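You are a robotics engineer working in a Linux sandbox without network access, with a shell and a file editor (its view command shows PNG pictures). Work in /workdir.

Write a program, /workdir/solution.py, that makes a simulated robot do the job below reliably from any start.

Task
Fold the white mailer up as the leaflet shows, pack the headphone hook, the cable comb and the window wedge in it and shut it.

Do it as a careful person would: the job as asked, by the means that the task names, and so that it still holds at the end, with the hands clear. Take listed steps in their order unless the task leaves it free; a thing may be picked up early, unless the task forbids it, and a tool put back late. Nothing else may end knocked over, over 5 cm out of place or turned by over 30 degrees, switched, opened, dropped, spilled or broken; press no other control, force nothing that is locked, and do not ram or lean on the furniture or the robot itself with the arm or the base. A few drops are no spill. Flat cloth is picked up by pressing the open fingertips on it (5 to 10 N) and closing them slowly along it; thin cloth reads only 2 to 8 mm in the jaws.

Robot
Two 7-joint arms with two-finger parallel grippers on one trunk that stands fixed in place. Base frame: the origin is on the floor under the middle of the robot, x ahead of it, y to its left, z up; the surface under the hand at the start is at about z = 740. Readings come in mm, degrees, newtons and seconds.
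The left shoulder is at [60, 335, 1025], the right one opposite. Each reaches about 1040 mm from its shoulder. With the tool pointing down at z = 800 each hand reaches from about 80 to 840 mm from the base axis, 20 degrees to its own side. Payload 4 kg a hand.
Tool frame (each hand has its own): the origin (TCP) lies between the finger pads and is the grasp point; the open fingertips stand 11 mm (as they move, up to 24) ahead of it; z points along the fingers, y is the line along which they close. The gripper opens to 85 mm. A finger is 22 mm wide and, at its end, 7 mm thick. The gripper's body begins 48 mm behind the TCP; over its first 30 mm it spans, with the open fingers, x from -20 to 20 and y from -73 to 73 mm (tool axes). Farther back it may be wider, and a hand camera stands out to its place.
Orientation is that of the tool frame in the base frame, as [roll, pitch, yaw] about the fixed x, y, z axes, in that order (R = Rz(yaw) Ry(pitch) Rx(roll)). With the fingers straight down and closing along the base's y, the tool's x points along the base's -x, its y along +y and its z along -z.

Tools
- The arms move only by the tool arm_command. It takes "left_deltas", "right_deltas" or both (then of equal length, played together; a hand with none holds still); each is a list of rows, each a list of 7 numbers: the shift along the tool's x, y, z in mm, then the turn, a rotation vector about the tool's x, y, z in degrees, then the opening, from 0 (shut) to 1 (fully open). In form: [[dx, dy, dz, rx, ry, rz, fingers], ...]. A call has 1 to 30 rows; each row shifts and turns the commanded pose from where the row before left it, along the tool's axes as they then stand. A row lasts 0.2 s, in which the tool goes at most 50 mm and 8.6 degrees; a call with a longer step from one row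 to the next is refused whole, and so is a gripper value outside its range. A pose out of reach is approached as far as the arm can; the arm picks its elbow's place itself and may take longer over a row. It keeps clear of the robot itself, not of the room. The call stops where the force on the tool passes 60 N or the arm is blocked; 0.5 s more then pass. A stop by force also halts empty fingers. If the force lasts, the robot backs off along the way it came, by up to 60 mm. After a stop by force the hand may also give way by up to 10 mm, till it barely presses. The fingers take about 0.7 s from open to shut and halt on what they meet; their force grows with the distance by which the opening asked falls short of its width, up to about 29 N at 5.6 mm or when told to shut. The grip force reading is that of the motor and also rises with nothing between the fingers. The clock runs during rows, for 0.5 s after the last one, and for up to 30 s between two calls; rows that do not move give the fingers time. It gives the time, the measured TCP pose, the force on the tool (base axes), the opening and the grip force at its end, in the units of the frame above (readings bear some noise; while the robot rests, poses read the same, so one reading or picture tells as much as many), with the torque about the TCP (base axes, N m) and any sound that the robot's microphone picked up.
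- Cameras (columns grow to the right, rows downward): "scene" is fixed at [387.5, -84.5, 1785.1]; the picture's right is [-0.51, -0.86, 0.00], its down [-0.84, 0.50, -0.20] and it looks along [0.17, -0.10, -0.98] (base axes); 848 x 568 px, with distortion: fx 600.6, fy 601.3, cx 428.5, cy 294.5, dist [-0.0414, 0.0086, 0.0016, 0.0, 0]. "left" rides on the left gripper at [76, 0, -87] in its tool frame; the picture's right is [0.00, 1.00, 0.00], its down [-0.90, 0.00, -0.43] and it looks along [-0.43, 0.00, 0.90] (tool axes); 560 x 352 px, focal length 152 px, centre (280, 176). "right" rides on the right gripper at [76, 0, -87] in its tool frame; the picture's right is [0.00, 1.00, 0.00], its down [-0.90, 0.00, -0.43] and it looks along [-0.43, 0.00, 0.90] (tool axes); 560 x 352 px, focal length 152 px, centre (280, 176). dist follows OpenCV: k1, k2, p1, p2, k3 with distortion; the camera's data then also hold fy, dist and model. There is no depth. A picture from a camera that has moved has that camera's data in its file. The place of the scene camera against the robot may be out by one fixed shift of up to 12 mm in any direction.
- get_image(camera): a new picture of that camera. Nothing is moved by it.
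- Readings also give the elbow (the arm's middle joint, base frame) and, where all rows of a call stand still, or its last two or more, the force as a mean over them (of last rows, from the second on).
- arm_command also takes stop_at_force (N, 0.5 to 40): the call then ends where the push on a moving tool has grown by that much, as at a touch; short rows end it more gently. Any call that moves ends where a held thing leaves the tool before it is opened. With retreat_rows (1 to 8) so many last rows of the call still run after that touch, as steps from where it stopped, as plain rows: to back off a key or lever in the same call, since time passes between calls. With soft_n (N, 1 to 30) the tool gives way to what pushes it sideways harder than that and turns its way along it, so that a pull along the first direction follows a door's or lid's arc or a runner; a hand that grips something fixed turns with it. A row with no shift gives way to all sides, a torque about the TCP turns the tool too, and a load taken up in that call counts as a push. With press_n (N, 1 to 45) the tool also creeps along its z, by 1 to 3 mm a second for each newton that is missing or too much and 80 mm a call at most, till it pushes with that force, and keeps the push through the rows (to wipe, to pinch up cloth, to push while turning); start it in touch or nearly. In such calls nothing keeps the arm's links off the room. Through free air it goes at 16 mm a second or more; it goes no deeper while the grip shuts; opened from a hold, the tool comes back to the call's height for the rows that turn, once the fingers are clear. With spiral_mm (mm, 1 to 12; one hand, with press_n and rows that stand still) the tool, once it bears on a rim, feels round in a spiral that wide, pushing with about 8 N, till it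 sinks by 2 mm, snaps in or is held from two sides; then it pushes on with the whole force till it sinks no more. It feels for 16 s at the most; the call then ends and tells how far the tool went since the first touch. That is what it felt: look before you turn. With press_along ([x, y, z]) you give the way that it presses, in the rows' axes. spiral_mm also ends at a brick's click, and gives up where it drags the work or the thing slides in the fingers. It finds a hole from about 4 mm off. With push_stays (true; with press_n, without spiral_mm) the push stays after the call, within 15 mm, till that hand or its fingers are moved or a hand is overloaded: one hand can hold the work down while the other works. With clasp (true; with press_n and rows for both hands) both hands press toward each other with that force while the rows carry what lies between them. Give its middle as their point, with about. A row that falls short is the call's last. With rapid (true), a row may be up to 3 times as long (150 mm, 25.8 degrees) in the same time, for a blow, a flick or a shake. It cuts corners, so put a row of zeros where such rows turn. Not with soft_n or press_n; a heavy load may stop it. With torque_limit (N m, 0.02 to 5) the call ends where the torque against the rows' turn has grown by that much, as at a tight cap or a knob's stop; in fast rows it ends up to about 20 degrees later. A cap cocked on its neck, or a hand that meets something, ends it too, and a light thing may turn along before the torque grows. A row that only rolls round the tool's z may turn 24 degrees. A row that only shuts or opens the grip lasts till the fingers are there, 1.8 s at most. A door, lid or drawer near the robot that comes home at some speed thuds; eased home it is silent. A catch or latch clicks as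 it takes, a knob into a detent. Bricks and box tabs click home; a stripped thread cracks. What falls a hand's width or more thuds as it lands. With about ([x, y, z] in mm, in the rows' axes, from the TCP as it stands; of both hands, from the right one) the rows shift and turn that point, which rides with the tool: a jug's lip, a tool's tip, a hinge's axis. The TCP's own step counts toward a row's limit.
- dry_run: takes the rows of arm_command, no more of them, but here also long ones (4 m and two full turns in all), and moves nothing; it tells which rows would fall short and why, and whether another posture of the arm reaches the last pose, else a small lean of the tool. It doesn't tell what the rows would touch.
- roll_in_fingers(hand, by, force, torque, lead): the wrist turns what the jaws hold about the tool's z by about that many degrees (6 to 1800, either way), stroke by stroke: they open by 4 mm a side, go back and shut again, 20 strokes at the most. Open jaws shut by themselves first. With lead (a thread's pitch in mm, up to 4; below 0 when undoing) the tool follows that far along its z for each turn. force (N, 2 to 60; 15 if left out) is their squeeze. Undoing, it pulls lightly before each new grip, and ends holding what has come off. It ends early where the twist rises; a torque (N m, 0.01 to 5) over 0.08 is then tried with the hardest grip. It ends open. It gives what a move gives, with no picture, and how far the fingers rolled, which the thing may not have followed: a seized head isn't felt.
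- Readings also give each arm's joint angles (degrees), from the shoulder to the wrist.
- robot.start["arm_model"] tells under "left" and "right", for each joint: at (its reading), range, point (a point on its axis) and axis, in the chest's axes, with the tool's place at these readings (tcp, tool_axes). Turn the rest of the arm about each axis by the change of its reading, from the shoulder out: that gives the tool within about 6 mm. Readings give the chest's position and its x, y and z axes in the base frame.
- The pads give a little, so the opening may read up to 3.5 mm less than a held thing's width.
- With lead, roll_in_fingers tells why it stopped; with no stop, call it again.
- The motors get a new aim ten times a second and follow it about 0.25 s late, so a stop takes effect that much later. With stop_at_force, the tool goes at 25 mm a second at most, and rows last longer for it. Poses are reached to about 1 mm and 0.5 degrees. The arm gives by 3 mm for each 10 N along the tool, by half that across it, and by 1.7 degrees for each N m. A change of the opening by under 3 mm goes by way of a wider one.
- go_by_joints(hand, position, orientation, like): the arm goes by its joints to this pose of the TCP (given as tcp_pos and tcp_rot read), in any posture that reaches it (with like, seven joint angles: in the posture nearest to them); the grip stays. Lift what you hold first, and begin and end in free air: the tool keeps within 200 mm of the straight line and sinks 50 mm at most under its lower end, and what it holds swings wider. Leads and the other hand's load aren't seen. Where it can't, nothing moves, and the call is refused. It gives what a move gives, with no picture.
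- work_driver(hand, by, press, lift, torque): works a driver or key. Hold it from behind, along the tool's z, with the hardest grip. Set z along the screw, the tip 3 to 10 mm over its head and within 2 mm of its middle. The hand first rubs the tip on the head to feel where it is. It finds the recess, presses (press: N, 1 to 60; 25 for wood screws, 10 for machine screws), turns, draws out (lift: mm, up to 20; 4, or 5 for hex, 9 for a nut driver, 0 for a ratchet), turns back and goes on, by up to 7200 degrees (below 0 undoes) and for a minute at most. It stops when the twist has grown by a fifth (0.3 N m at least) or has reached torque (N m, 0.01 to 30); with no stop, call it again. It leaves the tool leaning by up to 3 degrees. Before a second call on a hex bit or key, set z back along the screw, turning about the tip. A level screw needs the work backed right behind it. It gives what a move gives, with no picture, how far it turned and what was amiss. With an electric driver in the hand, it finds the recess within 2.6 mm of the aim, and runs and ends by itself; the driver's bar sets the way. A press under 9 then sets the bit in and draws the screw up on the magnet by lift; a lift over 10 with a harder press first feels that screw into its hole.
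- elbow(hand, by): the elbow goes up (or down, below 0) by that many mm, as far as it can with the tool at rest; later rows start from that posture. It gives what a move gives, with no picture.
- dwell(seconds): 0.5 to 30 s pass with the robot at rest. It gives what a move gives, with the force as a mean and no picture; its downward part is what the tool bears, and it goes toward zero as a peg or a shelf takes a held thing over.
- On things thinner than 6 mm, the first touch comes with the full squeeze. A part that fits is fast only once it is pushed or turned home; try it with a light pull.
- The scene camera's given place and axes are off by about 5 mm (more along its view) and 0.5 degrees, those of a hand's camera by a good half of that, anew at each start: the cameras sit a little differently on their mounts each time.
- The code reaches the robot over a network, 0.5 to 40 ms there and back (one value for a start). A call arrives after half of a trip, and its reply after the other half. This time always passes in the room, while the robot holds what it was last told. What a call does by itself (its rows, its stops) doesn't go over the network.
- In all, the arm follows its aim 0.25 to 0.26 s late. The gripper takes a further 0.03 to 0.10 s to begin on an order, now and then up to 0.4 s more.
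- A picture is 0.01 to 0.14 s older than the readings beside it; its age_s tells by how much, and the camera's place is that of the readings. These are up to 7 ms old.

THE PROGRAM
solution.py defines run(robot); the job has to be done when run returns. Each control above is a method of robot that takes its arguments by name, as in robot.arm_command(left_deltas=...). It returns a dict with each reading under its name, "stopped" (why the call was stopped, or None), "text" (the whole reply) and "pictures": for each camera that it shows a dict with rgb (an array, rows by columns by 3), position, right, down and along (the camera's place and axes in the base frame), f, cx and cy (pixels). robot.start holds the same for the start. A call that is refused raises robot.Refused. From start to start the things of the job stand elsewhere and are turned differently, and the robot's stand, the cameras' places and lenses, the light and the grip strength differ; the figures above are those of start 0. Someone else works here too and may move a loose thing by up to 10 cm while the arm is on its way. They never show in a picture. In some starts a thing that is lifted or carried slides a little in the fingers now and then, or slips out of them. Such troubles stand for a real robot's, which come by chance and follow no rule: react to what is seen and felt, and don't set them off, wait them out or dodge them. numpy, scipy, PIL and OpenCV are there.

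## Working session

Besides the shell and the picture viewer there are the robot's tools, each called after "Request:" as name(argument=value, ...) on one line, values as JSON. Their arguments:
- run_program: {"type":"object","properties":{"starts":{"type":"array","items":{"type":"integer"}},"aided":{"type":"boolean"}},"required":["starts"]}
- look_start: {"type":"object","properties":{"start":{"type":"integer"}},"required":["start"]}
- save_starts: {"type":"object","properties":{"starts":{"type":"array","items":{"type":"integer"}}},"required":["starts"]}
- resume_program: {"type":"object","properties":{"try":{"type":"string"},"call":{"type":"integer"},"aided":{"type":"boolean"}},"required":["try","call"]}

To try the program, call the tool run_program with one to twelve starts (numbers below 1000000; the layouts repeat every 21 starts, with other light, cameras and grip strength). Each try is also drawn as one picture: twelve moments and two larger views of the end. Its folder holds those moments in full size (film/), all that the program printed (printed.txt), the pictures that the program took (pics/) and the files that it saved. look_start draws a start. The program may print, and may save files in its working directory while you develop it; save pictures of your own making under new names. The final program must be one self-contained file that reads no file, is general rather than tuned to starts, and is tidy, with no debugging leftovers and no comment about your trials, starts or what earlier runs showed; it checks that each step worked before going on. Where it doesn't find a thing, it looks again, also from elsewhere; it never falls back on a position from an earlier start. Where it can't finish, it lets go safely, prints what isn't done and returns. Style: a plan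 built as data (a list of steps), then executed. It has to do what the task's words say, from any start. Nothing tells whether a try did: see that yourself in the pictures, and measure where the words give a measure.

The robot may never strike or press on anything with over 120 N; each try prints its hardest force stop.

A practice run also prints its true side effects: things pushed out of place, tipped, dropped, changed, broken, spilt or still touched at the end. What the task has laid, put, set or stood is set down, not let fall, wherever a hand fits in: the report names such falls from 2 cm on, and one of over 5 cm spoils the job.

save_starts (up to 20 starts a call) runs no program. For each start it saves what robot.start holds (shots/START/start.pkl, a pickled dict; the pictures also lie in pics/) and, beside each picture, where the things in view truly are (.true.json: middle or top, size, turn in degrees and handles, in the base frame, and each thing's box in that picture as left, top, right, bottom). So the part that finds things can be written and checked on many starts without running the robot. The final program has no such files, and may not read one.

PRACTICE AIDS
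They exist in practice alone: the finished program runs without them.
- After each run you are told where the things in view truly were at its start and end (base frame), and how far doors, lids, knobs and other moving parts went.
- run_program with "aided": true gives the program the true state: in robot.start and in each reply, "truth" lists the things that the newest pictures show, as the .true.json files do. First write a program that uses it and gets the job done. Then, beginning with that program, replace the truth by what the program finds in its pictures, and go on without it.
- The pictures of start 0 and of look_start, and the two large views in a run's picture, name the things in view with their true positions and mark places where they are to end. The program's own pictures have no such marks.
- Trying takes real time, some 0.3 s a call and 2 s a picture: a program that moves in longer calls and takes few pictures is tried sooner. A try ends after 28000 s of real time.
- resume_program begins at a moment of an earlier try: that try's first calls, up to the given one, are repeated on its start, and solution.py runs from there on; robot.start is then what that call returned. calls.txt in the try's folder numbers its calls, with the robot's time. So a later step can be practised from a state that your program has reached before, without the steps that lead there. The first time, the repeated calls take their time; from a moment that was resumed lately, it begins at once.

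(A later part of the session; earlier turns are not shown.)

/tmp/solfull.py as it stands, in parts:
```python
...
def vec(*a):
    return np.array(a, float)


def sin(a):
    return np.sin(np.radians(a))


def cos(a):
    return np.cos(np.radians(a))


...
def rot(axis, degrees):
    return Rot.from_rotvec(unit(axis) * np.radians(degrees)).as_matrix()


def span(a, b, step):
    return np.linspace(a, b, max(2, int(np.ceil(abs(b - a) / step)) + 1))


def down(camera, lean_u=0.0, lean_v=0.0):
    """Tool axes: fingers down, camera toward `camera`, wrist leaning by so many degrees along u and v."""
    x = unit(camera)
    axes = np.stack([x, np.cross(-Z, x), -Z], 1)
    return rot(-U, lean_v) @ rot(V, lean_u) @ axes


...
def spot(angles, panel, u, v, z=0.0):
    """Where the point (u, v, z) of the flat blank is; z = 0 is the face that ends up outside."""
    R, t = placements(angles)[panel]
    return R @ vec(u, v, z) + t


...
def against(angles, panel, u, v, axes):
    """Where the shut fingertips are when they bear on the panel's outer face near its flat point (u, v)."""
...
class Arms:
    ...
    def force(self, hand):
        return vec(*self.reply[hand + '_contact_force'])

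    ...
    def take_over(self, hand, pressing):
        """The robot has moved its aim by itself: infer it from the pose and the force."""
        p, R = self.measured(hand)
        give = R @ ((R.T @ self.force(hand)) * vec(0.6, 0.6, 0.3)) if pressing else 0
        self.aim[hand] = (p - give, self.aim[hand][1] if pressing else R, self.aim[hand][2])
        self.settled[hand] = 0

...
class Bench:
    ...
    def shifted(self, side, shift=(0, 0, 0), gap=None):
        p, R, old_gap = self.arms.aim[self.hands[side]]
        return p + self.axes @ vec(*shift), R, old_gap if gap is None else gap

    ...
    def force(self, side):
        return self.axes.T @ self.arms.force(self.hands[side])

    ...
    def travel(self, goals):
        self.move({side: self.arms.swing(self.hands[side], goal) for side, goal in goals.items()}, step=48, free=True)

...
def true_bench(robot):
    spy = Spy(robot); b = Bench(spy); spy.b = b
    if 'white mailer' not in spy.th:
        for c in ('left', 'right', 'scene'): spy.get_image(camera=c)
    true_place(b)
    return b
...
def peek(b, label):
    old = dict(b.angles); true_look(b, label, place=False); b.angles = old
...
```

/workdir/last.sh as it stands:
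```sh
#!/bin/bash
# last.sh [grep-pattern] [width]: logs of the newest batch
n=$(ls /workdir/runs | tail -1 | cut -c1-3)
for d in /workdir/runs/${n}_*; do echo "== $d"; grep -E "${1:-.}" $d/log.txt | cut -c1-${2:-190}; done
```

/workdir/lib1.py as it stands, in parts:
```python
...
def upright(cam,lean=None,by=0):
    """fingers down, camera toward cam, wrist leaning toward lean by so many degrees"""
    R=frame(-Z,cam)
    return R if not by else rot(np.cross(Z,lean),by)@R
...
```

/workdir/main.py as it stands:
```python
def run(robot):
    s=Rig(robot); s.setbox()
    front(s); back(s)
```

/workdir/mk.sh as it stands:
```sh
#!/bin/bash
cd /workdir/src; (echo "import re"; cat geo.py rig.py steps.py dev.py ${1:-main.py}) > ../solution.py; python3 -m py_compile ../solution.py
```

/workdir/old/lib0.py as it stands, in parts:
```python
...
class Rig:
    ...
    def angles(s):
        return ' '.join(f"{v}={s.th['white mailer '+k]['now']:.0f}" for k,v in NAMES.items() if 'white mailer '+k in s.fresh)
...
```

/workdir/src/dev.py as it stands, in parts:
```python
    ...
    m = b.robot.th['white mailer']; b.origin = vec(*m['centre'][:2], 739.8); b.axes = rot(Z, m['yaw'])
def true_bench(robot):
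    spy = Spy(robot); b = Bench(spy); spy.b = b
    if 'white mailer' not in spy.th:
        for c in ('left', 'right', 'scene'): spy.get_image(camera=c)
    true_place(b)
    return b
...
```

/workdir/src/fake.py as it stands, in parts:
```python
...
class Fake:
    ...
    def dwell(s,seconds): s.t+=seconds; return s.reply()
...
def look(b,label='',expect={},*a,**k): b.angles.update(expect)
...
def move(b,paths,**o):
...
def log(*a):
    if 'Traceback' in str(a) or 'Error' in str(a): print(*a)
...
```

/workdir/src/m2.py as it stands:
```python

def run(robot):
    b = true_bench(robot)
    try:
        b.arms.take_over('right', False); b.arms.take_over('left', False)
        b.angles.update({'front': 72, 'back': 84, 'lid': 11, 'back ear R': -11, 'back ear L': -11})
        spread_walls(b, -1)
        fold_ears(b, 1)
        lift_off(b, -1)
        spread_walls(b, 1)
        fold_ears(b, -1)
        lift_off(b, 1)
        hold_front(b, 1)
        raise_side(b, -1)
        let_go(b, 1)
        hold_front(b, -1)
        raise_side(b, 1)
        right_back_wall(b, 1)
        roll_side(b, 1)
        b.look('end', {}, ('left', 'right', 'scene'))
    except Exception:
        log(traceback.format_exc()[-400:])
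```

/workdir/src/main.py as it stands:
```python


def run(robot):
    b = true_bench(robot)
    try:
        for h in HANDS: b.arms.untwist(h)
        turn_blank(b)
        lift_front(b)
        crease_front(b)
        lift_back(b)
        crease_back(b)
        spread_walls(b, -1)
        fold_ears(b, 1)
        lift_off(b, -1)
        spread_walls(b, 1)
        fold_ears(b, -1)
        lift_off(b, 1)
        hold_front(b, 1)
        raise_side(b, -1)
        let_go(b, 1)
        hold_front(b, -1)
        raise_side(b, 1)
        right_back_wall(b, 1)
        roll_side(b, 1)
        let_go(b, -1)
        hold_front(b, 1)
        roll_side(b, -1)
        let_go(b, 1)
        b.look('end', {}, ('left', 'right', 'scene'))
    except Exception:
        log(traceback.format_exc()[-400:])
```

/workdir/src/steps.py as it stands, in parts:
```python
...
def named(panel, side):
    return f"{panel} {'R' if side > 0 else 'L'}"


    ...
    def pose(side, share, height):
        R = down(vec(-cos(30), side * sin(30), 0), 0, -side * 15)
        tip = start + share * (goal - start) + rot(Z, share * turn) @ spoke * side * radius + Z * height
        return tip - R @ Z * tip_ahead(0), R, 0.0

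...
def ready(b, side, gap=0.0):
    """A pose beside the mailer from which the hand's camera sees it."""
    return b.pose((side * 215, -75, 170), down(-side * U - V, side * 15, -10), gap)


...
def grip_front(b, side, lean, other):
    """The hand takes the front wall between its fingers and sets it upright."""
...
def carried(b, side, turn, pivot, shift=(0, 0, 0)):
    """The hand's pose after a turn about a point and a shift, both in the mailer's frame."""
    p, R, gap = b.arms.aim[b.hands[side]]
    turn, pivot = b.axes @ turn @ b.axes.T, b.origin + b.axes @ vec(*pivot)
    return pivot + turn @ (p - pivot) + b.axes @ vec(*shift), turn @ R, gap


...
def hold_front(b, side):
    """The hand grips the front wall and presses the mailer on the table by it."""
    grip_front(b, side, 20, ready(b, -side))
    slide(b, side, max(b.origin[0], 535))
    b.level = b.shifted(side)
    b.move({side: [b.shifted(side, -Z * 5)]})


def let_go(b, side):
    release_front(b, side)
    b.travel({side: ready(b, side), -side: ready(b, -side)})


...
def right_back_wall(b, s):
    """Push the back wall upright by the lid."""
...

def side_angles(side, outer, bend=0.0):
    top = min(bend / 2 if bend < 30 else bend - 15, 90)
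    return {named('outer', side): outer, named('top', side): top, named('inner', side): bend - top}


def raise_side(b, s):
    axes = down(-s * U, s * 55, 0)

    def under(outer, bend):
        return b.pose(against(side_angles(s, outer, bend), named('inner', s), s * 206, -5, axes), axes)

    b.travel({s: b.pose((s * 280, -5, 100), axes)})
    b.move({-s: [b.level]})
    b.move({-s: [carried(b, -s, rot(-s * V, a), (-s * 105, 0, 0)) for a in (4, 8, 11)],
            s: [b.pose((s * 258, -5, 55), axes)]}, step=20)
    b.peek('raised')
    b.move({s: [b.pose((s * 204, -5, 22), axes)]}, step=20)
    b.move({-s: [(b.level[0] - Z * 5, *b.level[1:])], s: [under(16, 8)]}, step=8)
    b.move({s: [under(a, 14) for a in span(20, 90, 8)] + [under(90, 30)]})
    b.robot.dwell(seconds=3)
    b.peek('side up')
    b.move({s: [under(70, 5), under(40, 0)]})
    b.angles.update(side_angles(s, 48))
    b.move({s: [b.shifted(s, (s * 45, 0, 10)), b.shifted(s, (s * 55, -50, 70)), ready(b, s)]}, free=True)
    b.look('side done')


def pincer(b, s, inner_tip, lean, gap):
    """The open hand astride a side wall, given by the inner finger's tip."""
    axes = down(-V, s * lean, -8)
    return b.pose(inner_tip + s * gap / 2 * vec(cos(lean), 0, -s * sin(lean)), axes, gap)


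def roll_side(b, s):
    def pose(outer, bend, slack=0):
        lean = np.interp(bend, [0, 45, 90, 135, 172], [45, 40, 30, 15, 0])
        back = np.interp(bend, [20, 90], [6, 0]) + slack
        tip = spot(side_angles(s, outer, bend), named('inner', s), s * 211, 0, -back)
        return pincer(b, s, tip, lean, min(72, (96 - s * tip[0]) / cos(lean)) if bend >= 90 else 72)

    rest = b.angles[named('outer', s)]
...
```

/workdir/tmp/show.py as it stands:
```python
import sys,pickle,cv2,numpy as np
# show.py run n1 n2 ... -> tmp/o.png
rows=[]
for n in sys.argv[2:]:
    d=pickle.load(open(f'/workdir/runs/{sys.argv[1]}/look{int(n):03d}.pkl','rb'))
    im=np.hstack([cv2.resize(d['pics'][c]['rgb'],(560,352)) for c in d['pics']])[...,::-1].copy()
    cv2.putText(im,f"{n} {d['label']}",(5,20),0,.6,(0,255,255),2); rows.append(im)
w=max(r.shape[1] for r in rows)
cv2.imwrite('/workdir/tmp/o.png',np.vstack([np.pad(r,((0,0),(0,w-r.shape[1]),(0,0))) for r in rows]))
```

```bash
cd /workdir
python3 - <<'EOF'
s=open('/workdir/src/steps.py').read()
a=s.index("def side_angles")
s=s[:a]+'''def side_angles(side, outer, bend=0.0):
    top = np.interp(bend, [0, 30, 90, 140, 180], [0, 15, 63, 50, 65])
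    return {named('outer', side): outer, named('top', side): top, named('inner', side): bend - top}


def pincer(b, s, inner_tip, lean, gap):
    """The open hand astride a side wall, given by the inner finger's tip."""
    axes = down(-V, s * lean, -6)
    return b.pose(inner_tip + s * gap / 2 * vec(cos(lean), 0, -s * sin(lean)), axes, gap)


def astride(b, s, bend):
    """One finger bears on the inner wall, the other keeps the outer wall upright."""
    lean = np.interp(bend, [65, 135, 172], [15, 12, 0])
    tip = spot(side_angles(s, 90, bend), named('inner', s), s * 209, 0, -np.interp(bend, [65, 100], [2, 0]))
    return pincer(b, s, tip, lean, max(0, np.interp(bend, [65, 100], [110, 96]) - s * tip[0]) / cos(lean))


def raise_side(b, s):
    def under(outer, bend):
        turn, lean = np.interp(bend, [20, 65], [90, 0]), np.interp(bend, [20, 65], [55, 15])
        axes = down(-V * cos(turn) - s * U * sin(turn), s * lean, np.interp(bend, [20, 65], [0, -6]))
        return b.pose(against(side_angles(s, outer, bend), named('inner', s), s * 206, -3, axes), axes)

    axes = down(-s * U, s * 55, 0)
    b.travel({s: b.pose((s * 280, -5, 100), axes)})
    b.move({-s: [b.level]})
    b.move({-s: [carried(b, -s, rot(-s * V, a), (-s * 105, 0, 0)) for a in (4, 8, 11)],
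            s: [b.pose((s * 258, -5, 55), axes)]}, step=20)
    b.move({s: [b.pose((s * 204, -5, 22), axes)]}, step=20)
    b.move({-s: [(b.level[0] - Z * 5, *b.level[1:])], s: [under(16, 8)]}, step=8)
    b.move({s: [under(a, 14) for a in span(20, 90, 8)] + [under(90, a) for a in span(20, 65, 5)]})
    b.peek('side up')
    b.move({s: [astride(b, s, 65)] * 2}, step=8)
    b.peek('opened')
    b.move({s: [astride(b, s, a) for a in span(72, 140, 7)]})
    b.robot.dwell(seconds=3)
    b.peek('half down')
    b.move({s: [astride(b, s, 115), pincer(b, s, vec(s * 48, 0, 75), 15, 80), pincer(b, s, vec(s * 75, 0, 125), 20, 80)]}, step=12)
    b.angles.update(side_angles(s, 50, 100))
    b.move({s: [b.shifted(s, (s * 50, -20, 30)), ready(b, s)]}, free=True)
    b.look('side done')


def roll_side(b, s):
    def pushing(outer):
        lean, gap = np.interp(outer, [45, 90], [55, 20]), np.interp(outer, [45, 90], [80, 56])
        tip = spot(side_angles(s, outer), named('outer', s), s * 135, 0, -1)
        return pincer(b, s, tip - s * gap * vec(cos(lean), 0, -s * sin(lean)), lean, gap)

    first = pushing(45)
    b.travel({s: (first[0] + b.axes @ vec(s * 60, 0, 40), *first[1:])})
    b.move({s: [(first[0] + b.axes @ vec(s * 30, 0, 0), *first[1:])]}, free=True)
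    b.move({s: [pushing(a) for a in span(45, 90, 8)]}, step=15)
    b.peek('pushed up')
    b.move({s: [astride(b, s, a) for a in span(105, 150, 7)]})
    b.peek('half down')
    b.move({s: [astride(b, s, a) for a in span(155, 180, 5)]})
    b.peek('down')
    b.move({s: [b.shifted(s, gap=0)] * 2})
    b.peek('squeezed')
    b.move({s: [b.shifted(s, gap=35)] * 2})
    b.angles.update(side_angles(s, 90, 180))
    b.move({s: [b.shifted(s, Z * 90), ready(b, s)]}, free=True)
    b.look('rolled')
'''
open('/workdir/src/steps.py','w').write(s)
open('/workdir/src/m2.py','w').write('''

def run(robot):
    b = true_bench(robot)
    try:
        b.arms.take_over('right', False); b.arms.take_over('left', False)
        b.angles.update({'front': 70, 'back': 66, 'lid': 11, 'back ear R': 90, 'back ear L': 90, 'front ear R': 90, 'front ear L': 90})
        hold_front(b, 1)
        raise_side(b, -1)
        let_go(b, 1)
        hold_front(b, -1)
        raise_side(b, 1)
        right_back_wall(b, 1)
        roll_side(b, 1)
        b.look('end', {}, ('left', 'right', 'scene'))
    except Exception:
        log(traceback.format_exc()[-400:])
''')
EOF
./mk.sh; cd src; C=1 OMP_NUM_THREADS=1 python3 -u fake.py 9 14; cd ..; ./mk.sh m2.py; grep -n -E '^(4[6-9]|5[01]) ' runs/033_start14/log.txt | cut -c1-100
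```

```text
   spread_walls@467 card 3 l:link/tuck 12/13 
   spread_walls@468 card 0 l:link/lid 2/9 
   spread_walls@468 card 1 r:link/front 8/9 
   raise_side@553  HANDS 9 link-cam 38/39
   raise_side@555  HANDS 14 link-cam 0/3
   raise_side@557  HANDS 5 link-cam 4/11
   raise_side@560  HANDS 12 link-cam 0/7
   grip_front@375 card 0 l:link/inner L 3/5 
   raise_side@553  HANDS 9 cam-link 38/39
   raise_side@555  HANDS 14 cam-link 0/3
   raise_side@557  HANDS 6 cam-link 3/11
   raise_side@560  HANDS 14 cam-link 0/7
   right_back_wall@484 card 0 r:link/wing R 7/8 
   right_back_wall@486 card 0 r:pad/lid 2/30 
   roll_side@575  HANDS 14 cam-link 7/8
   roll_side@577  HANDS 10 cam-link 0/8
   roll_side@585  HANDS 10 cam-link 2/17
   release_front@382 card 0 l:link/inner L 2/7 
   roll_side@575  HANDS 12 link-cam 7/8
   roll_side@577  HANDS 7 link-cam 0/8
   roll_side@585  HANDS 8 link-cam 2/17
9 t=249  [fold_ears: short=-66(r@511) joint=0(r4@511)] [roll_side: joint=0(r7@573)]
14 t=247  [fold_ears: joint=1(l7@512)] [roll_side: joint=0(l7@573)]
39:47 LOOK ears done F=70 B=64 L=11 feL=91 beL=91 feR=91 beR=88 | [567.0, -30.0, 741.0] -94.0 0  ? (
40:48 lift_off t=159 |+ [45.4 6.1 24.9] e[-20.6 33.4 -91.5] F[-1.9 1.2 3.2] g84 stopped in row 3 (ri
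41:49 lift_off t=161 |+ [ 65. -29.8 111.2] e[-0.5 -2.4 -3.8] F[-0.5 0.6 -0.1] g80
42:50 lift_off t=163 |+ [215.3 -74.7 168.7] e[ 0.3 0.2 -1.3] F[0.7 0.6 0. ] g0 |- [-213.3 -78.1 170.
43:51 grip_front t=164 |+ [ 40.9 -73.8 101.1] e[-1.3 -1.7 1. ] F[-0.1 -0.1 -0.1] g46 |- [-214.7 -77.
```

```bash
cd /workdir; python3 - <<'EOF'
s=open('/workdir/src/steps.py').read()
a=s.index("def astride"); z=s.index("def roll_side")
s=s[:a]+'''def astride(b, s, bend):
    """One finger bears on the inner wall, the other keeps the outer wall upright."""
    lean = np.interp(bend, [52, 90, 135, 172], [25, 22, 14, 0])
    tip = spot(side_angles(s, 90, bend), named('inner', s), s * 209, 2, -np.interp(bend, [52, 100], [3, 0]))
    return pincer(b, s, tip, lean, max(0, np.interp(bend, [52, 100], [116, 96]) - s * tip[0]) / cos(lean))


def under_side(b, s, outer, bend):
    """The shut fingers bear on the inner wall's outer face."""
    turn, lean, back = (np.interp(bend, [16, 52], ends) for ends in ([90, 0], [55, 25], [0, -6]))
    axes = down(-V * cos(turn) - s * U * sin(turn), s * lean, back)
    return b.pose(against(side_angles(s, outer, bend), named('inner', s), s * 206, 0, axes), axes)


def raise_side(b, s):
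    axes = down(-s * U, s * 55, 0)
    b.travel({s: b.pose((s * 280, -5, 100), axes)})
    b.move({-s: [b.level]})
    b.move({-s: [carried(b, -s, rot(-s * V, a), (-s * 105, 0, 0)) for a in (4, 8, 11)],
            s: [b.pose((s * 258, -5, 55), axes)]}, step=20)
    b.move({s: [b.pose((s * 204, -5, 22), axes)]}, step=20)
    b.move({-s: [(b.level[0] - Z * 5, *b.level[1:])], s: [under_side(b, s, 16, 8)]}, step=8)
    b.move({s: [under_side(b, s, a, 14) for a in span(20, 90, 8)]})


def leave_side(b, s):
    b.robot.dwell(seconds=3)
    b.move({s: [under_side(b, s, 70, 5), under_side(b, s, 40, 0)]})
    b.angles.update(side_angles(s, 48))
    b.move({s: [b.shifted(s, (s * 45, 0, 10)), b.shifted(s, (s * 55, -50, 70)), ready(b, s)]}, free=True)
    b.look('side done')


def bend_inner(b, s):
    b.move({s: [under_side(b, s, 90, a) for a in span(16, 52, 4)]})
    b.peek('bent')
    b.move({s: [astride(b, s, 52)] * 2}, step=8)
    b.peek('opened')
    b.move({s: [astride(b, s, a) for a in span(59, 140, 7)]})


def leave_inner(b, s):
    b.robot.dwell(seconds=3)
    b.peek('half down')
    b.move({s: [astride(b, s, 115), pincer(b, s, vec(s * 48, 0, 75), 20, 80), pincer(b, s, vec(s * 85, 0, 125), 25, 80)]}, step=12)
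    b.angles.update(side_angles(s, 50, 100))
    b.move({s: [b.shifted(s, (s * 50, -20, 30)), ready(b, s)]}, free=True)
    b.look('inner bent')


'''+s[z:]
s=s.replace("grip_front(b, side, 20, ready(b, -side))","grip_front(b, side, 27, ready(b, -side))")
open('/workdir/src/steps.py','w').write(s)
body='''        hold_front(b, 1)
        raise_side(b, -1)
        leave_side(b, -1)
        let_go(b, 1)
        hold_front(b, -1)
        raise_side(b, 1)
        bend_inner(b, 1)
        leave_inner(b, 1)
        right_back_wall(b, 1)
        roll_side(b, 1)
'''
m=open('/workdir/src/main.py').read()
a=m.index("        hold_front(b, 1)"); z=m.index("        b.look('end'")
open('/workdir/src/main.py','w').write(m[:a]+body+m[z:])
open('/workdir/src/m2.py','w').write('''

def run(robot):
    b = true_bench(robot)
    try:
        b.arms.take_over('right', False); b.arms.take_over('left', False)
        b.angles.update({'front': 85, 'back': 70, 'lid': 11, 'back ear R': 90, 'back ear L': 90, 'front ear R': 90, 'front ear L': 90, 'outer L': 47})
'''+body[body.index("        hold_front(b, -1)"):]+'''        b.look('end', {}, ('left', 'right', 'scene'))
    except Exception:
        log(traceback.format_exc()[-400:])
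''')
EOF
./mk.sh; cd src; C=1 OMP_NUM_THREADS=1 python3 -u fake.py 9 14 | grep -v spread; cd ..; ./mk.sh m2.py; grep -E '^7[2-6] ' runs/033_start14/log.txt | cut -c1-100
```

```text
   grip_front@375 card 4 r:link/front ear R 4/5 
   right_back_wall@484 card 0 r:link/wing R 7/8 
   right_back_wall@486 card 0 r:pad/lid 2/30 
9 t=219  [fold_ears: short=-66(r@511) joint=0(r4@511)] [roll_side: joint=1(r7@590)]
14 t=217  [fold_ears: joint=1(l7@512)]
72 LOOK side done F=90 B=70 L=10 feL=91 feR=91 beR=88 | [568.0, -17.0, 741.0] -90.0 0  ?beL,oL (202s
73 release_fron t=196 |+ [ 64.2 -56.9 96.5] e[-0. 0.4 0.8] F[ 1.5 0.5 -0.1] g36
74 let_go t=199 |+ [214.7 -74.9 169.3] e[-0.4 0.3 -0.6] F[ 0.4 -0.2 0.4] g0 |- [-215.5 -76.4 170.6] 
75 grip_front t=200 |+ [215. -74.9 169.3] e[-0.1 0.3 -0.6] F[ 0.7 -0.1 -0.1] g0 |- [-42. -57. 97.6] 
76 grip_front t=202 |- [-41.4 -55.6 24.6] e[ 0.5 1. -1.6] F[-0.3 -0.5 -0.2] g46
```

```bash
cd /workdir; sed -i 's/^def true_bench(robot):/def true_bench(robot, n=0):/; s/    spy = Spy(robot); b = Bench(spy); spy.b = b/    spy = Spy(robot); spy.n = n; b = Bench(spy); spy.b = b/' src/dev.py; sed -i 's/true_bench(robot)/true_bench(robot, 139)/' src/m2.py; ./mk.sh m2.py
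```

```text
(no output)
```

Request:
resume_program(try="033_start14", call=139, aided=true)

```text
start 14: the program ran to its end; ended at 256 s after 53 calls; force stops 0; side effects: od mailer front is still touched; picture: runs/034_start14/film.png
truly, at the start (base frame, mm): white mailer middle [574.0, -22.0, 741.0], turned -93.0 degrees; headphone hook middle [887.0, -226.0, 748.0], turned 110.0 degrees; white mailer inside top [578.0, -23.0, 743.0], turned -93.0 degrees; cable comb middle [852.0, 176.0, 748.0], turned -141.0 degrees; window wedge middle [709.0, -256.0, 748.0], turned -105.0 degrees; white mailer right inner wall middle [564.0, -216.0, 741.0], turned to 0.0 degrees (shut 90.0, open 0.0); white mailer right wall top middle [566.0, -182.0, 741.0], turned to 0.0 degrees (shut 90.0, open 0.0); white mailer left inner wall middle [585.0, 171.0, 741.0], turned to 0.0 degrees (shut 90.0, open 0.0); white mailer left wall top middle [583.0, 137.0, 741.0], turned to 0.0 degrees (shut 90.0, open 0.0); white mailer left front ear middle [494.0, 97.0, 741.0], turned to -0.0 degrees (shut 90.0, open 0.0); white mailer left outer wall middle [581.0, 102.0, 741.0], turned to -0.0 degrees (shut 90.0, open 0.0); white mailer right outer wall middle [567.0, -147.0, 741.0], turned to -0.0 degrees (shut 90.0, open 0.0); white mailer right front ear middle [481.0, -132.0, 741.0], turned to -0.0 degrees (shut 90.0, open 0.0); white mailer right back ear middle [655.0, -142.0, 741.0], turned to 0.0 degrees (shut 90.0, open 0.0); white mailer left back ear middle [667.0, 88.0, 741.0], turned to 0.0 degrees (shut 90.0, open 0.0); white mailer front wall middle [487.0, -18.0, 741.0], turned to -0.0 degrees (shut 90.0, open 0.0)
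truly, at the end (base frame, mm): white mailer middle [570.0, -16.0, 741.0], turned -90.0 degrees; headphone hook middle [887.0, -226.0, 748.0], turned 110.0 degrees; white mailer inside top [574.0, -16.0, 743.0], turned -90.0 degrees; cable comb middle [852.0, 176.0, 748.0], turned -141.0 degrees; window wedge middle [709.0, -256.0, 748.0], turned -105.0 degrees; white mailer left front ear middle [538.0, 73.0, 772.0], turned to 91.0 degrees (shut 90.0, open 0.0); white mailer front wall middle [513.0, -16.0, 773.0], turned to 89.6 degrees (shut 90.0, open 0.0); white mailer left outer wall middle [570.0, 99.0, 765.0], turned to 47.1 degrees (shut 90.0, open 0.0); white mailer left back ear middle [604.0, 73.0, 774.0], turned to 91.0 degrees (shut 90.0, open 0.0); white mailer left wall top middle [570.0, 123.0, 790.0], turned to 1.2 degrees (shut 90.0, open 0.0); white mailer left inner wall middle [570.0, 145.0, 816.0], turned to 1.2 degrees (shut 90.0, open 0.0); white mailer back wall middle [629.0, -16.0, 773.0], turned to 85.0 degrees (shut 90.0, open 0.0); white mailer left lid wing middle [624.0, 89.0, 859.0], turned to 4.5 degrees (shut 90.0, open 0.0); white mailer lid middle [626.0, -16.0, 859.0], turned to 11.3 degrees (shut 90.0, open 0.0); white mailer right front ear middle [538.0, -106.0, 772.0], turned to 88.9 degrees (shut 90.0, open 0.0); white mailer right back ear middle [604.0, -107.0, 774.0], turned to 87.9 degrees (shut 90.0, open 0.0)
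truly, parts that move: white mailer right inner wall turns from 90 (shut) to 0 (open) degrees: 0 at the start, 0 to 120.5 on the way, 109.2 at the end; white mailer right wall top turns from 90 (shut) to 0 (open) degrees: 0 at the start, -0.7 to 59 on the way, 53.6 at the end; white mailer left inner wall turns from 90 (shut) to 0 (open) degrees: 0 at the start, 0 to 12.6 on the way, 1.2 at the end; white mailer left wall top turns from 90 (shut) to 0 (open) degrees: 0 at the start, 0 to 14.4 on the way, 1.2 at the end; white mailer left front ear turns from 90 (shut) to 0 (open) degrees: -0 at the start, -1 to 162.6 on the way, 91 at the end; white mailer left outer wall turns from 90 (shut) to 0 (open) degrees: -0 at the start, -0.1 to 90.4 on the way, 47.1 at the end; white mailer right outer wall turns from 90 (shut) to 0 (open) degrees: -0 at the start, -0 to 90.4 on the way, 89 at the end; white mailer right front ear turns from 90 (shut) to 0 (open) degrees: -0 at the start, -0.7 to 162.3 on the way, 88.9 at the end
```

```bash
cd /workdir; ./last.sh 'LOOK|roll_side|inner|Error|ound' 200
```

```text
== /workdir/runs/034_start14
144 LOOK slid F=90 B=72 L=10 feL=91 beL=91 oL=47 wL=4 feR=91 beR=88 | [569.0, -15.0, 742.0] -90.0 0  ? (11s)
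152 bend_inner t=219 |+ [58.8 0.8 99.4] e[1.1 0.7 0.1] F[2. 0.3 1.6] g0
154 LOOK bent F=90 feL=91 beL=91 oL=47 feR=91 beR=93 oR=90 tR=36 iR=13 | [569.0, -15.0, 741.0] -90.0 0  ?B,L (57s)
155 bend_inner t=220 |+ [87.8 2.3 88.9] e[1.7 0.2 0.8] F[ 0.1 -0.3 0.3] g66
157 LOOK opened F=90 feL=91 beL=91 oL=47 feR=91 beR=93 oR=90 tR=36 iR=11 | [569.0, -15.0, 741.0] -90.0 0  ?B,L (64s)
158 bend_inner t=224 |+ [75.9 2.6 33.6] e[-0.6 0.5 2.9] F[-2.3 -0.6 4.1] g40
159 leave_inner t=227 |+ [77.2 2.9 32.8] e[0.6 0.8 2.1] F[-0.8 0.3 3. ] g40 |- [-41.1 -56.5 27. ] e[-0.2 -0.3 6.1] F[-0.6 -1.3 6.6] g3
161 LOOK half down F=90 feL=91 beL=91 oL=47 feR=91 beR=89 oR=88 tR=45 iR=93 | [569.0, -15.0, 741.0] -90.0 0  ?B,L (83s)
162 leave_inner t=229 |+ [122.7 2.4 109.3] e[1.5 2.3 1.3] F[-0.3 0.4 0. ] g80
163 leave_inner t=232 |+ [215.8 -75. 171.2] e[ 0.8 -0. 1.2] F[-0.1 -0.6 0. ] g0
165 LOOK inner bent F=90 B=74 L=10 feL=91 beL=91 oL=47 wL=4 feR=91 beR=86 | [569.0, -15.0, 741.0] -90.0 0  ?oR,tR,iR (97s)
171 LOOK back upright F=90 B=86 L=12 feL=91 beL=91 oL=47 wL=4 feR=91 beR=86 | [569.0, -15.0, 741.0] -90.0 0  ?oR,tR,iR (126s)
172 roll_side t=243 |+ [161. 0.3 102.2] e[-0.7 0.3 0. ] F[-0.5 -0.1 -0.4] g80
173 roll_side t=244 |+ [132.8 0.3 61.4] e[ 1. 0.3 -0.8] F[ 0.1 -0. 0.4] g80
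174 roll_side t=247 |+ [70.4 1.4 52. ] e[ 1.1 1.4 -0.4] F[-0.1 0.1 -0.6] g54
176 LOOK pushed up F=90 feL=91 beL=91 oL=47 feR=91 beR=89 oR=88 tR=40 iR=64 | [569.0, -15.0, 741.0] -90.0 0  ?B,L (148s)
177 roll_side t=250 |+ [80.5 1.7 26.3] e[ 0.9 -0.4 -1. ] F[-0.6 0.6 2.6] g34
179 LOOK half down F=90 feL=91 beL=91 oL=47 feR=89 beR=89 oR=87 tR=55 iR=95 | [569.0, -15.0, 741.0] -90.0 0  ?B,L (160s)
180 roll_side t=251 |+ [90.5 1.7 20.8] e[-0.2 -0.2 -0.7] F[-3. 0.3 -0.5] g11
182 LOOK down F=90 feL=91 beL=91 oL=47 feR=90 beR=90 oR=90 tR=58 iR=120 | [569.0, -16.0, 742.0] -90.0 0  ?B,L (168s)
183 roll_side t=252 |+ [90.9 1.7 20.7] e[ 0.2 -0.2 -0.8] F[-1.9 0.1 0.3] g9
185 LOOK squeezed F=90 feL=91 beL=91 oL=47 feR=90 beR=90 oR=90 tR=59 iR=120 | [569.0, -16.0, 742.0] -90.0 0  ?B,L (174s)
186 roll_side t=254 |+ [91.4 2.6 22.2] e[ 0.7 0.9 -0.6] F[-1.5 -0.3 0. ] g35
187 roll_side t=256 |+ [215.1 -75.8 167.6] e[ 0.1 -0.8 -2.4] F[-0.1 -0.6 0.5] g0
189 LOOK rolled F=90 B=85 L=11 feL=91 beL=91 oL=47 wL=4 feR=89 beR=88 | [570.0, -16.0, 741.0] -90.0 0  ?oR,tR,iR (189s)
192 LOOK end F=90 B=85 L=11 feL=91 beL=91 oL=47 wL=4 feR=89 beR=88 | [570.0, -16.0, 741.0] -90.0 0  ?oR,tR,iR (192s)
```

```bash
cd /workdir; python3 tmp/show.py 034_start14 165 185 189
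```

```text
(no output)
```

View /workdir/tmp/o.png

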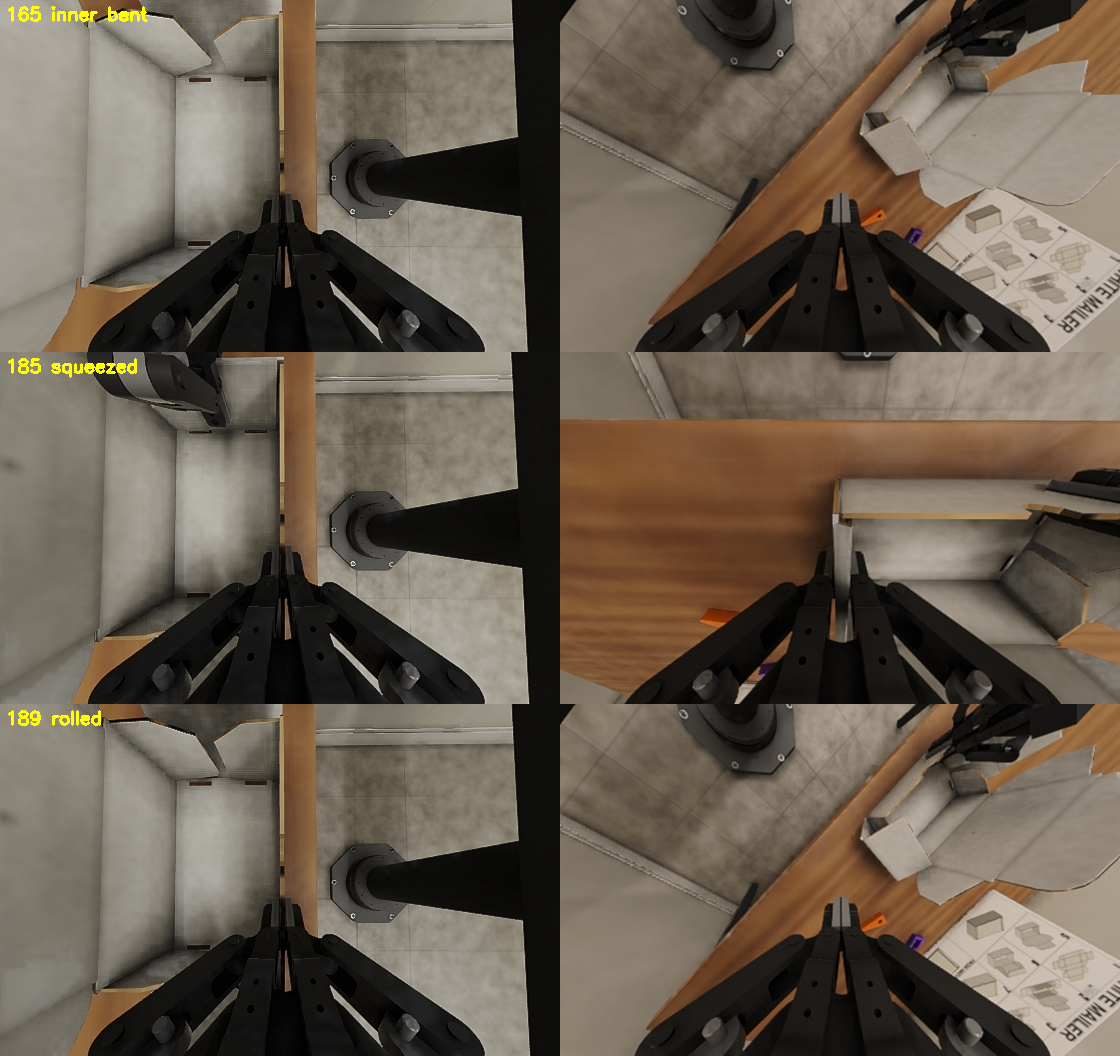

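```bash
cd /workdir; cat > src/m2.py <<'EOF'


def run(robot):
    b = true_bench(robot, 185)
    try:
        b.arms.take_over('right', True); b.arms.take_over('left', True)
        s = 1
        b.move({s: [b.shifted(s, gap=0)]})
        for dz in (5, 5):
            b.move({s: [b.shifted(s, -Z * dz)]}, step=3); b.peek('dragged')
        b.move({s: [b.shifted(s, gap=11)] * 2}); b.peek('loose')
        b.move({s: [b.pose((90.3, v, 20), down(-V, 0, a), 11) for v, a in ((2, -6), (12, -18), (22, -30))]}, step=5); b.peek('leaned')
        for z in (16, 13, 10, 7):
            b.move({s: [b.pose((90.3, 22, z), down(-V, 0, -30), 11)]}, step=2); b.peek(f'palm {z}')
            if b.force(s)[2] > 30: break
        b.move({s: [b.shifted(s, Z * 10)]}); b.peek('up')
        b.move({s: [b.shifted(s, gap=50)] * 2}); b.peek('open')
    except Exception:
        log(traceback.format_exc()[-400:])
EOF
./mk.sh m2.py
```

```text
(no output)
```

Request:
resume_program(try="034_start14", call=185, aided=true)

```text
start 14: the program ran to its end; ended at 265 s after 31 calls; force stops 0; side effects: od mailer front is still touched; od mailer right inner is still touched; picture: runs/035_start14/film.png
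truly, at the start (base frame, mm): white mailer middle [574.0, -22.0, 741.0], turned -93.0 degrees; headphone hook middle [887.0, -226.0, 748.0], turned 110.0 degrees; white mailer inside top [578.0, -23.0, 743.0], turned -93.0 degrees; cable comb middle [852.0, 176.0, 748.0], turned -141.0 degrees; window wedge middle [709.0, -256.0, 748.0], turned -105.0 degrees; white mailer right inner wall middle [564.0, -216.0, 741.0], turned to 0.0 degrees (shut 90.0, open 0.0); white mailer right wall top middle [566.0, -182.0, 741.0], turned to 0.0 degrees (shut 90.0, open 0.0); white mailer left inner wall middle [585.0, 171.0, 741.0], turned to 0.0 degrees (shut 90.0, open 0.0); white mailer left wall top middle [583.0, 137.0, 741.0], turned to 0.0 degrees (shut 90.0, open 0.0); white mailer left front ear middle [494.0, 97.0, 741.0], turned to -0.0 degrees (shut 90.0, open 0.0); white mailer left outer wall middle [581.0, 102.0, 741.0], turned to -0.0 degrees (shut 90.0, open 0.0); white mailer right outer wall middle [567.0, -147.0, 741.0], turned to -0.0 degrees (shut 90.0, open 0.0); white mailer right front ear middle [481.0, -132.0, 741.0], turned to -0.0 degrees (shut 90.0, open 0.0); white mailer right back ear middle [655.0, -142.0, 741.0], turned to 0.0 degrees (shut 90.0, open 0.0); white mailer left back ear middle [667.0, 88.0, 741.0], turned to 0.0 degrees (shut 90.0, open 0.0); white mailer front wall middle [487.0, -18.0, 741.0], turned to -0.0 degrees (shut 90.0, open 0.0)
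truly, at the end (base frame, mm): white mailer middle [570.0, -16.0, 741.0], turned -90.0 degrees; headphone hook middle [887.0, -226.0, 748.0], turned 110.0 degrees; white mailer inside top [574.0, -16.0, 743.0], turned -90.0 degrees; cable comb middle [852.0, 176.0, 748.0], turned -141.0 degrees; window wedge middle [709.0, -256.0, 748.0], turned -105.0 degrees; white mailer right outer wall middle [571.0, -110.0, 773.0], turned to 88.4 degrees (shut 90.0, open 0.0); white mailer right inner wall middle [571.0, -92.0, 781.0], turned to 107.6 degrees (shut 90.0, open 0.0); white mailer right back ear middle [604.0, -106.0, 773.0], turned to 89.3 degrees (shut 90.0, open 0.0); white mailer right wall top middle [571.0, -108.0, 807.0], turned to 48.3 degrees (shut 90.0, open 0.0); white mailer right front ear middle [539.0, -106.0, 772.0], turned to 89.4 degrees (shut 90.0, open 0.0); white mailer left front ear middle [538.0, 74.0, 772.0], turned to 91.0 degrees (shut 90.0, open 0.0); white mailer front wall middle [514.0, -16.0, 773.0], turned to 89.5 degrees (shut 90.0, open 0.0); white mailer left outer wall middle [570.0, 99.0, 765.0], turned to 47.1 degrees (shut 90.0, open 0.0); white mailer right lid wing middle [624.0, -121.0, 859.0], turned to 1.3 degrees (shut 90.0, open 0.0); white mailer left back ear middle [604.0, 74.0, 773.0], turned to 91.0 degrees (shut 90.0, open 0.0); white mailer back wall middle [629.0, -16.0, 773.0], turned to 86.1 degrees (shut 90.0, open 0.0)
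truly, parts that move: white mailer right inner wall turns from 90 (shut) to 0 (open) degrees: 0 at the start, 0 to 121.7 on the way, 107.6 at the end; white mailer right wall top turns from 90 (shut) to 0 (open) degrees: 0 at the start, 0 to 60 on the way, 48.3 at the end; white mailer left inner wall turns from 90 (shut) to 0 (open) degrees: 0 at the start, 0 to 1.4 on the way, 1.3 at the end; white mailer left wall top turns from 90 (shut) to 0 (open) degrees: 0 at the start, 0 to 1.3 on the way, 1.2 at the end; white mailer left front ear turns from 90 (shut) to 0 (open) degrees: -0 at the start, -0 to 91.1 on the way, 91 at the end; white mailer left outer wall turns from 90 (shut) to 0 (open) degrees: -0 at the start, -0 to 47.9 on the way, 47.1 at the end; white mailer right outer wall turns from 90 (shut) to 0 (open) degrees: -0 at the start, -0 to 90.4 on the way, 88.4 at the end; white mailer right front ear turns from 90 (shut) to 0 (open) degrees: -0 at the start, -0 to 90.7 on the way, 89.4 at the end
```

```bash
cd /workdir; ./last.sh . 200 | sed 's/feL=91 beL=91 oL=47//'
```

```text
== /workdir/runs/035_start14
186 run t=253 |+ [90. 1.7 20.7] e[-1.9 -0. 0.2] F[-2.4 -0.8 0.4] g9
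187 run t=254 |+ [90. 1.7 20.6] e[-1.9 -0. 5.1] F[-0.3 -3.9 8.9] g9
189 LOOK dragged F=90  feR=90 beR=90 oR=90 tR=60 iR=120 | [569.0, -16.0, 741.0] -90.0 0  ? (8s)
190 run t=255 |+ [89.9 1.7 20.5] e[-2. -0. 10.] F[ 2. -5. 17.1] g9
192 LOOK dragged F=90  feR=90 beR=90 oR=90 tR=60 iR=120 | [569.0, -16.0, 741.0] -90.0 0  ? (14s)
193 run t=256 |+ [89.7 2.4 20.5] e[-2.2 0.7 10. ] F[-2.5 -0.4 -0.3] g12
195 LOOK loose F=90  feR=90 beR=90 oR=90 tR=57 iR=121 | [569.0, -16.0, 742.0] -90.0 0  ? (21s)
196 run t=259 |+ [88. 22.2 20.5] e[-2.3 0.3 0.6] F[-1.2 -1.6 0.3] g12
198 LOOK leaned F=90 B=86  feR=90 beR=90 oR=90 tR=55 iR=122 | [571.0, -15.0, 742.0] -89.0 0  ? (33s)
199 run t=260 |+ [88.6 22.9 17. ] e[-1.7 0.9 1.1] F[-0.4 0.2 1.7] g12
201 LOOK palm 16 F=90 B=86  feR=90 beR=90 oR=90 tR=56 iR=121 | [571.0, -15.0, 741.0] -89.0 0  ? (39s)
202 run t=261 |+ [88.5 22.4 13.4] e[-1.8 0.4 0.5] F[-0.2 0.4 1.9] g12
204 LOOK palm 13 F=90 B=86  feR=90 beR=90 oR=90 tR=56 iR=121 | [571.0, -15.0, 741.0] -90.0 0  ? (44s)
205 run t=262 |+ [88.5 22.5 11.7] e[-1.8 0.5 1.8] F[-0.1 -0.4 4. ] g12
207 LOOK palm 10 F=90 B=86  feR=90 beR=90 oR=90 tR=57 iR=120 | [571.0, -15.0, 741.0] -90.0 0  ? (50s)
208 run t=263 |+ [88.6 22.4 11.3] e[-1.8 0.5 4.4] F[ 0.1 -0.6 7.8] g11
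210 LOOK palm 7 F=89 B=86  feR=90 beR=90 oR=90 tR=60 iR=118 | [571.0, -15.0, 741.0] -90.0 0  ? (55s)
211 run t=264 |+ [88.8 22.7 16.9] e[-1.5 0.7 -0.1] F[-0.3 -0.6 -1. ] g11
213 LOOK up F=90 B=86  feR=90 beR=90 oR=90 tR=58 iR=120 | [571.0, -16.0, 742.0] -90.0 0  ? (60s)
214 run t=265 |+ [88.3 21.4 21.3] e[-1.9 1. 1.3] F[-0.8 0.6 0.7] g50
216 LOOK open F=90 B=86  feR=89 beR=89 oR=88 tR=48 iR=108 | [570.0, -16.0, 741.0] -90.0 0  ? (66s)
```

```bash
cd /workdir; cat > src/m2.py <<'EOF'


def run(robot):
    b = true_bench(robot, 198)
    try:
        b.arms.take_over('right', True); b.arms.take_over('left', True)
        s = 1
        b.move({s: [b.pose((90.3, 32, 20), down(-V, 0, -35), 11)]}, step=5); b.peek('leaned')
        for z in (12, 8, 4, 0, -4, -8):
            b.move({s: [b.pose((90.3, 32, z), down(-V, 0, -35), 11)]}, step=2); b.peek(f'palm {z}')
            if b.force(s)[2] > 38: break
        b.move({s: [b.pose((90.3, 32, 22), down(-V, 0, -35), 11)]}); b.peek('up')
        b.move({s: [b.shifted(s, gap=50)] * 2}); b.peek('open')
    except Exception:
        log(traceback.format_exc()[-400:])
EOF
./mk.sh m2.py
```

```text
(no output)
```

Request:
resume_program(try="035_start14", call=198, aided=true)

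```text
start 14: the program ran to its end; ended at 268 s after 27 calls; force stops 0; side effects: od mailer front is still touched; od mailer right inner is still touched; picture: runs/036_start14/film.png
truly, at the start (base frame, mm): white mailer middle [574.0, -22.0, 741.0], turned -93.0 degrees; headphone hook middle [887.0, -226.0, 748.0], turned 110.0 degrees; white mailer inside top [578.0, -23.0, 743.0], turned -93.0 degrees; cable comb middle [852.0, 176.0, 748.0], turned -141.0 degrees; window wedge middle [709.0, -256.0, 748.0], turned -105.0 degrees; white mailer right inner wall middle [564.0, -216.0, 741.0], turned to 0.0 degrees (shut 90.0, open 0.0); white mailer right wall top middle [566.0, -182.0, 741.0], turned to 0.0 degrees (shut 90.0, open 0.0); white mailer left inner wall middle [585.0, 171.0, 741.0], turned to 0.0 degrees (shut 90.0, open 0.0); white mailer left wall top middle [583.0, 137.0, 741.0], turned to 0.0 degrees (shut 90.0, open 0.0); white mailer left front ear middle [494.0, 97.0, 741.0], turned to -0.0 degrees (shut 90.0, open 0.0); white mailer left outer wall middle [581.0, 102.0, 741.0], turned to -0.0 degrees (shut 90.0, open 0.0); white mailer right outer wall middle [567.0, -147.0, 741.0], turned to -0.0 degrees (shut 90.0, open 0.0); white mailer right front ear middle [481.0, -132.0, 741.0], turned to -0.0 degrees (shut 90.0, open 0.0); white mailer right back ear middle [655.0, -142.0, 741.0], turned to 0.0 degrees (shut 90.0, open 0.0); white mailer left back ear middle [667.0, 88.0, 741.0], turned to 0.0 degrees (shut 90.0, open 0.0); white mailer front wall middle [487.0, -18.0, 741.0], turned to -0.0 degrees (shut 90.0, open 0.0)
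truly, at the end (base frame, mm): white mailer middle [571.0, -16.0, 741.0], turned -90.0 degrees; headphone hook middle [887.0, -226.0, 748.0], turned 110.0 degrees; white mailer inside top [575.0, -15.0, 743.0], turned -90.0 degrees; cable comb middle [852.0, 176.0, 748.0], turned -141.0 degrees; window wedge middle [709.0, -256.0, 748.0], turned -105.0 degrees; white mailer right back ear middle [605.0, -106.0, 773.0], turned to 89.2 degrees (shut 90.0, open 0.0); white mailer right outer wall middle [571.0, -110.0, 773.0], turned to 88.0 degrees (shut 90.0, open 0.0); white mailer right inner wall middle [571.0, -91.0, 781.0], turned to 100.3 degrees (shut 90.0, open 0.0); white mailer right wall top middle [571.0, -108.0, 807.0], turned to 53.8 degrees (shut 90.0, open 0.0); white mailer left front ear middle [539.0, 74.0, 772.0], turned to 91.0 degrees (shut 90.0, open 0.0); white mailer right front ear middle [539.0, -106.0, 772.0], turned to 89.4 degrees (shut 90.0, open 0.0); white mailer front wall middle [514.0, -16.0, 773.0], turned to 89.4 degrees (shut 90.0, open 0.0); white mailer right lid wing middle [624.0, -121.0, 859.0], turned to 1.3 degrees (shut 90.0, open 0.0); white mailer left outer wall middle [570.0, 99.0, 765.0], turned to 47.1 degrees (shut 90.0, open 0.0); white mailer back wall middle [629.0, -15.0, 773.0], turned to 86.0 degrees (shut 90.0, open 0.0); white mailer left back ear middle [604.0, 74.0, 773.0], turned to 91.0 degrees (shut 90.0, open 0.0)
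truly, parts that move: white mailer right inner wall turns from 90 (shut) to 0 (open) degrees: 0 at the start, 0 to 121.7 on the way, 100.3 at the end; white mailer right wall top turns from 90 (shut) to 0 (open) degrees: 0 at the start, 0 to 70.4 on the way, 53.8 at the end; white mailer left inner wall turns from 90 (shut) to 0 (open) degrees: 0 at the start, 0 to 0 on the way, 0 at the end; white mailer left wall top turns from 90 (shut) to 0 (open) degrees: 0 at the start, 0 to 1.2 on the way, 1.2 at the end; white mailer left front ear turns from 90 (shut) to 0 (open) degrees: -0 at the start, -0 to 91 on the way, 91 at the end; white mailer left outer wall turns from 90 (shut) to 0 (open) degrees: -0 at the start, -0 to 47.1 on the way, 47.1 at the end; white mailer right outer wall turns from 90 (shut) to 0 (open) degrees: -0 at the start, -0 to 90.4 on the way, 88 at the end; white mailer right front ear turns from 90 (shut) to 0 (open) degrees: -0 at the start, -0 to 90 on the way, 89.4 at the end
```

```bash
cd /workdir; ./last.sh . 200 | sed 's/feL=91 beL=91 oL=47//'
```

```text
== /workdir/runs/036_start14
199 run t=260 |+ [89.4 29.8 20. ] e[-0.9 -2.2 0. ] F[-1.6 -2.1 0.3] g11
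201 LOOK leaned F=90 B=86  feR=90 beR=90 oR=90 tR=55 iR=122 | [572.0, -15.0, 742.0] -89.0 0  ? (7s)
202 run t=262 |+ [89.4 32.4 16.5] e[-1. 0.3 4.4] F[-1.3 -0.9 5.5] g11
204 LOOK palm 12 F=90 B=86  feR=90 beR=90 oR=90 tR=57 iR=120 | [572.0, -15.0, 741.0] -89.0 0  ? (13s)
205 run t=262 |+ [89.5 32.4 15.2] e[-1. 0.3 7.1] F[-0.1 -1.6 12.3] g12
207 LOOK palm 8 F=89 B=86  feR=90 beR=90 oR=90 tR=68 iR=109 | [572.0, -15.0, 741.0] -89.0 0  ? (19s)
208 run t=263 |+ [89.5 32.4 14.9] e[-1. 0.3 10.8] F[-0.5 -4.8 16.3] g12
210 LOOK palm 4 F=89 B=86  feR=90 beR=90 oR=90 tR=70 iR=108 | [572.0, -15.0, 741.0] -89.0 0  ? (24s)
211 run t=264 |+ [89.3 32.5 14.7] e[-1.1 0.4 14.6] F[ 2.2 -8.6 24. ] g12
213 LOOK palm 0 F=89 B=86  feR=90 beR=90 oR=90 tR=70 iR=108 | [572.0, -15.0, 741.0] -89.0 0  ? (29s)
214 run t=265 |+ [89.5 32.7 14.5] e[-0.9 0.6 18.4] F[ 3.4 -9.4 29.5] g12
216 LOOK palm -4 F=89 B=86  feR=90 beR=90 oR=90 tR=70 iR=108 | [572.0, -15.0, 741.0] -89.0 0  ? (34s)
217 run t=266 |+ [89.4 32.8 14.4] e[-1. 0.8 22.3] F[ 3.4 -11. 36.2] g12
219 LOOK palm -8 F=89 B=86  feR=90 beR=90 oR=90 tR=70 iR=107 | [572.0, -15.0, 741.0] -89.0 0  ? (40s)
220 run t=267 |+ [90.2 33. 21.7] e[-0.3 1.1 -0.3] F[-0.8 -0.5 -1.3] g11
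222 LOOK up F=90 B=86  feR=90 beR=90 oR=90 tR=64 iR=114 | [571.0, -16.0, 742.0] -90.0 0  ? (44s)
223 run t=268 |+ [89.5 31.7 26.2] e[-0.7 1.5 1.3] F[-0.2 0.1 1.5] g50
225 LOOK open F=89 B=86  feR=89 beR=89 oR=88 tR=54 iR=100 | [571.0, -16.0, 741.0] -90.0 0  ? (50s)
```

```bash
cd /workdir; cat > tmp/zoom.py <<'EOF'
import sys,pickle,cv2,numpy as np
# zoom.py run n cam x0 y0 x1 y1 [more groups n cam ...]
run=sys.argv[1]; a=sys.argv[2:]; ims=[]
for i in range(0,len(a),6):
    d=pickle.load(open(f'/workdir/runs/{run}/look{int(a[i]):03d}.pkl','rb')); x0,y0,x1,y1=map(int,a[i+2:i+6])
    im=d['pics'][a[i+1]]['rgb'][y0:y1,x0:x1,::-1]; k=420/im.shape[0]; ims.append(cv2.resize(im,None,fx=k,fy=k,interpolation=cv2.INTER_CUBIC)[:420])
cv2.imwrite('/workdir/tmp/o.png',np.hstack(ims))
EOF
python3 tmp/zoom.py 036_start14 219 left 150 0 310 120 219 right 180 60 400 260
cat > src/m2.py <<'EOF'


def run(robot):
    b = true_bench(robot, 213)
    try:
        b.arms.take_over('right', True); b.arms.take_over('left', True)
        s = 1
        b.move({s: [b.shifted(s, gap=0)]}); b.peek('squeezed')
        for z in (5, 5, 5):
            b.move({s: [b.shifted(s, -Z * z)]}, step=2); b.peek(f'more')
            if b.force(s)[2] > 40: break
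        b.move({s: [b.shifted(s, gap=12)] * 2}); b.peek('loose')
        b.move({s: [b.shifted(s, gap=0)]}); b.peek('squeezed')
        b.move({s: [b.shifted(s, gap=50)] * 2}); b.peek('open')
    except Exception:
        log(traceback.format_exc()[-400:])
EOF
./mk.sh m2.py
```

```text
(no output)
```

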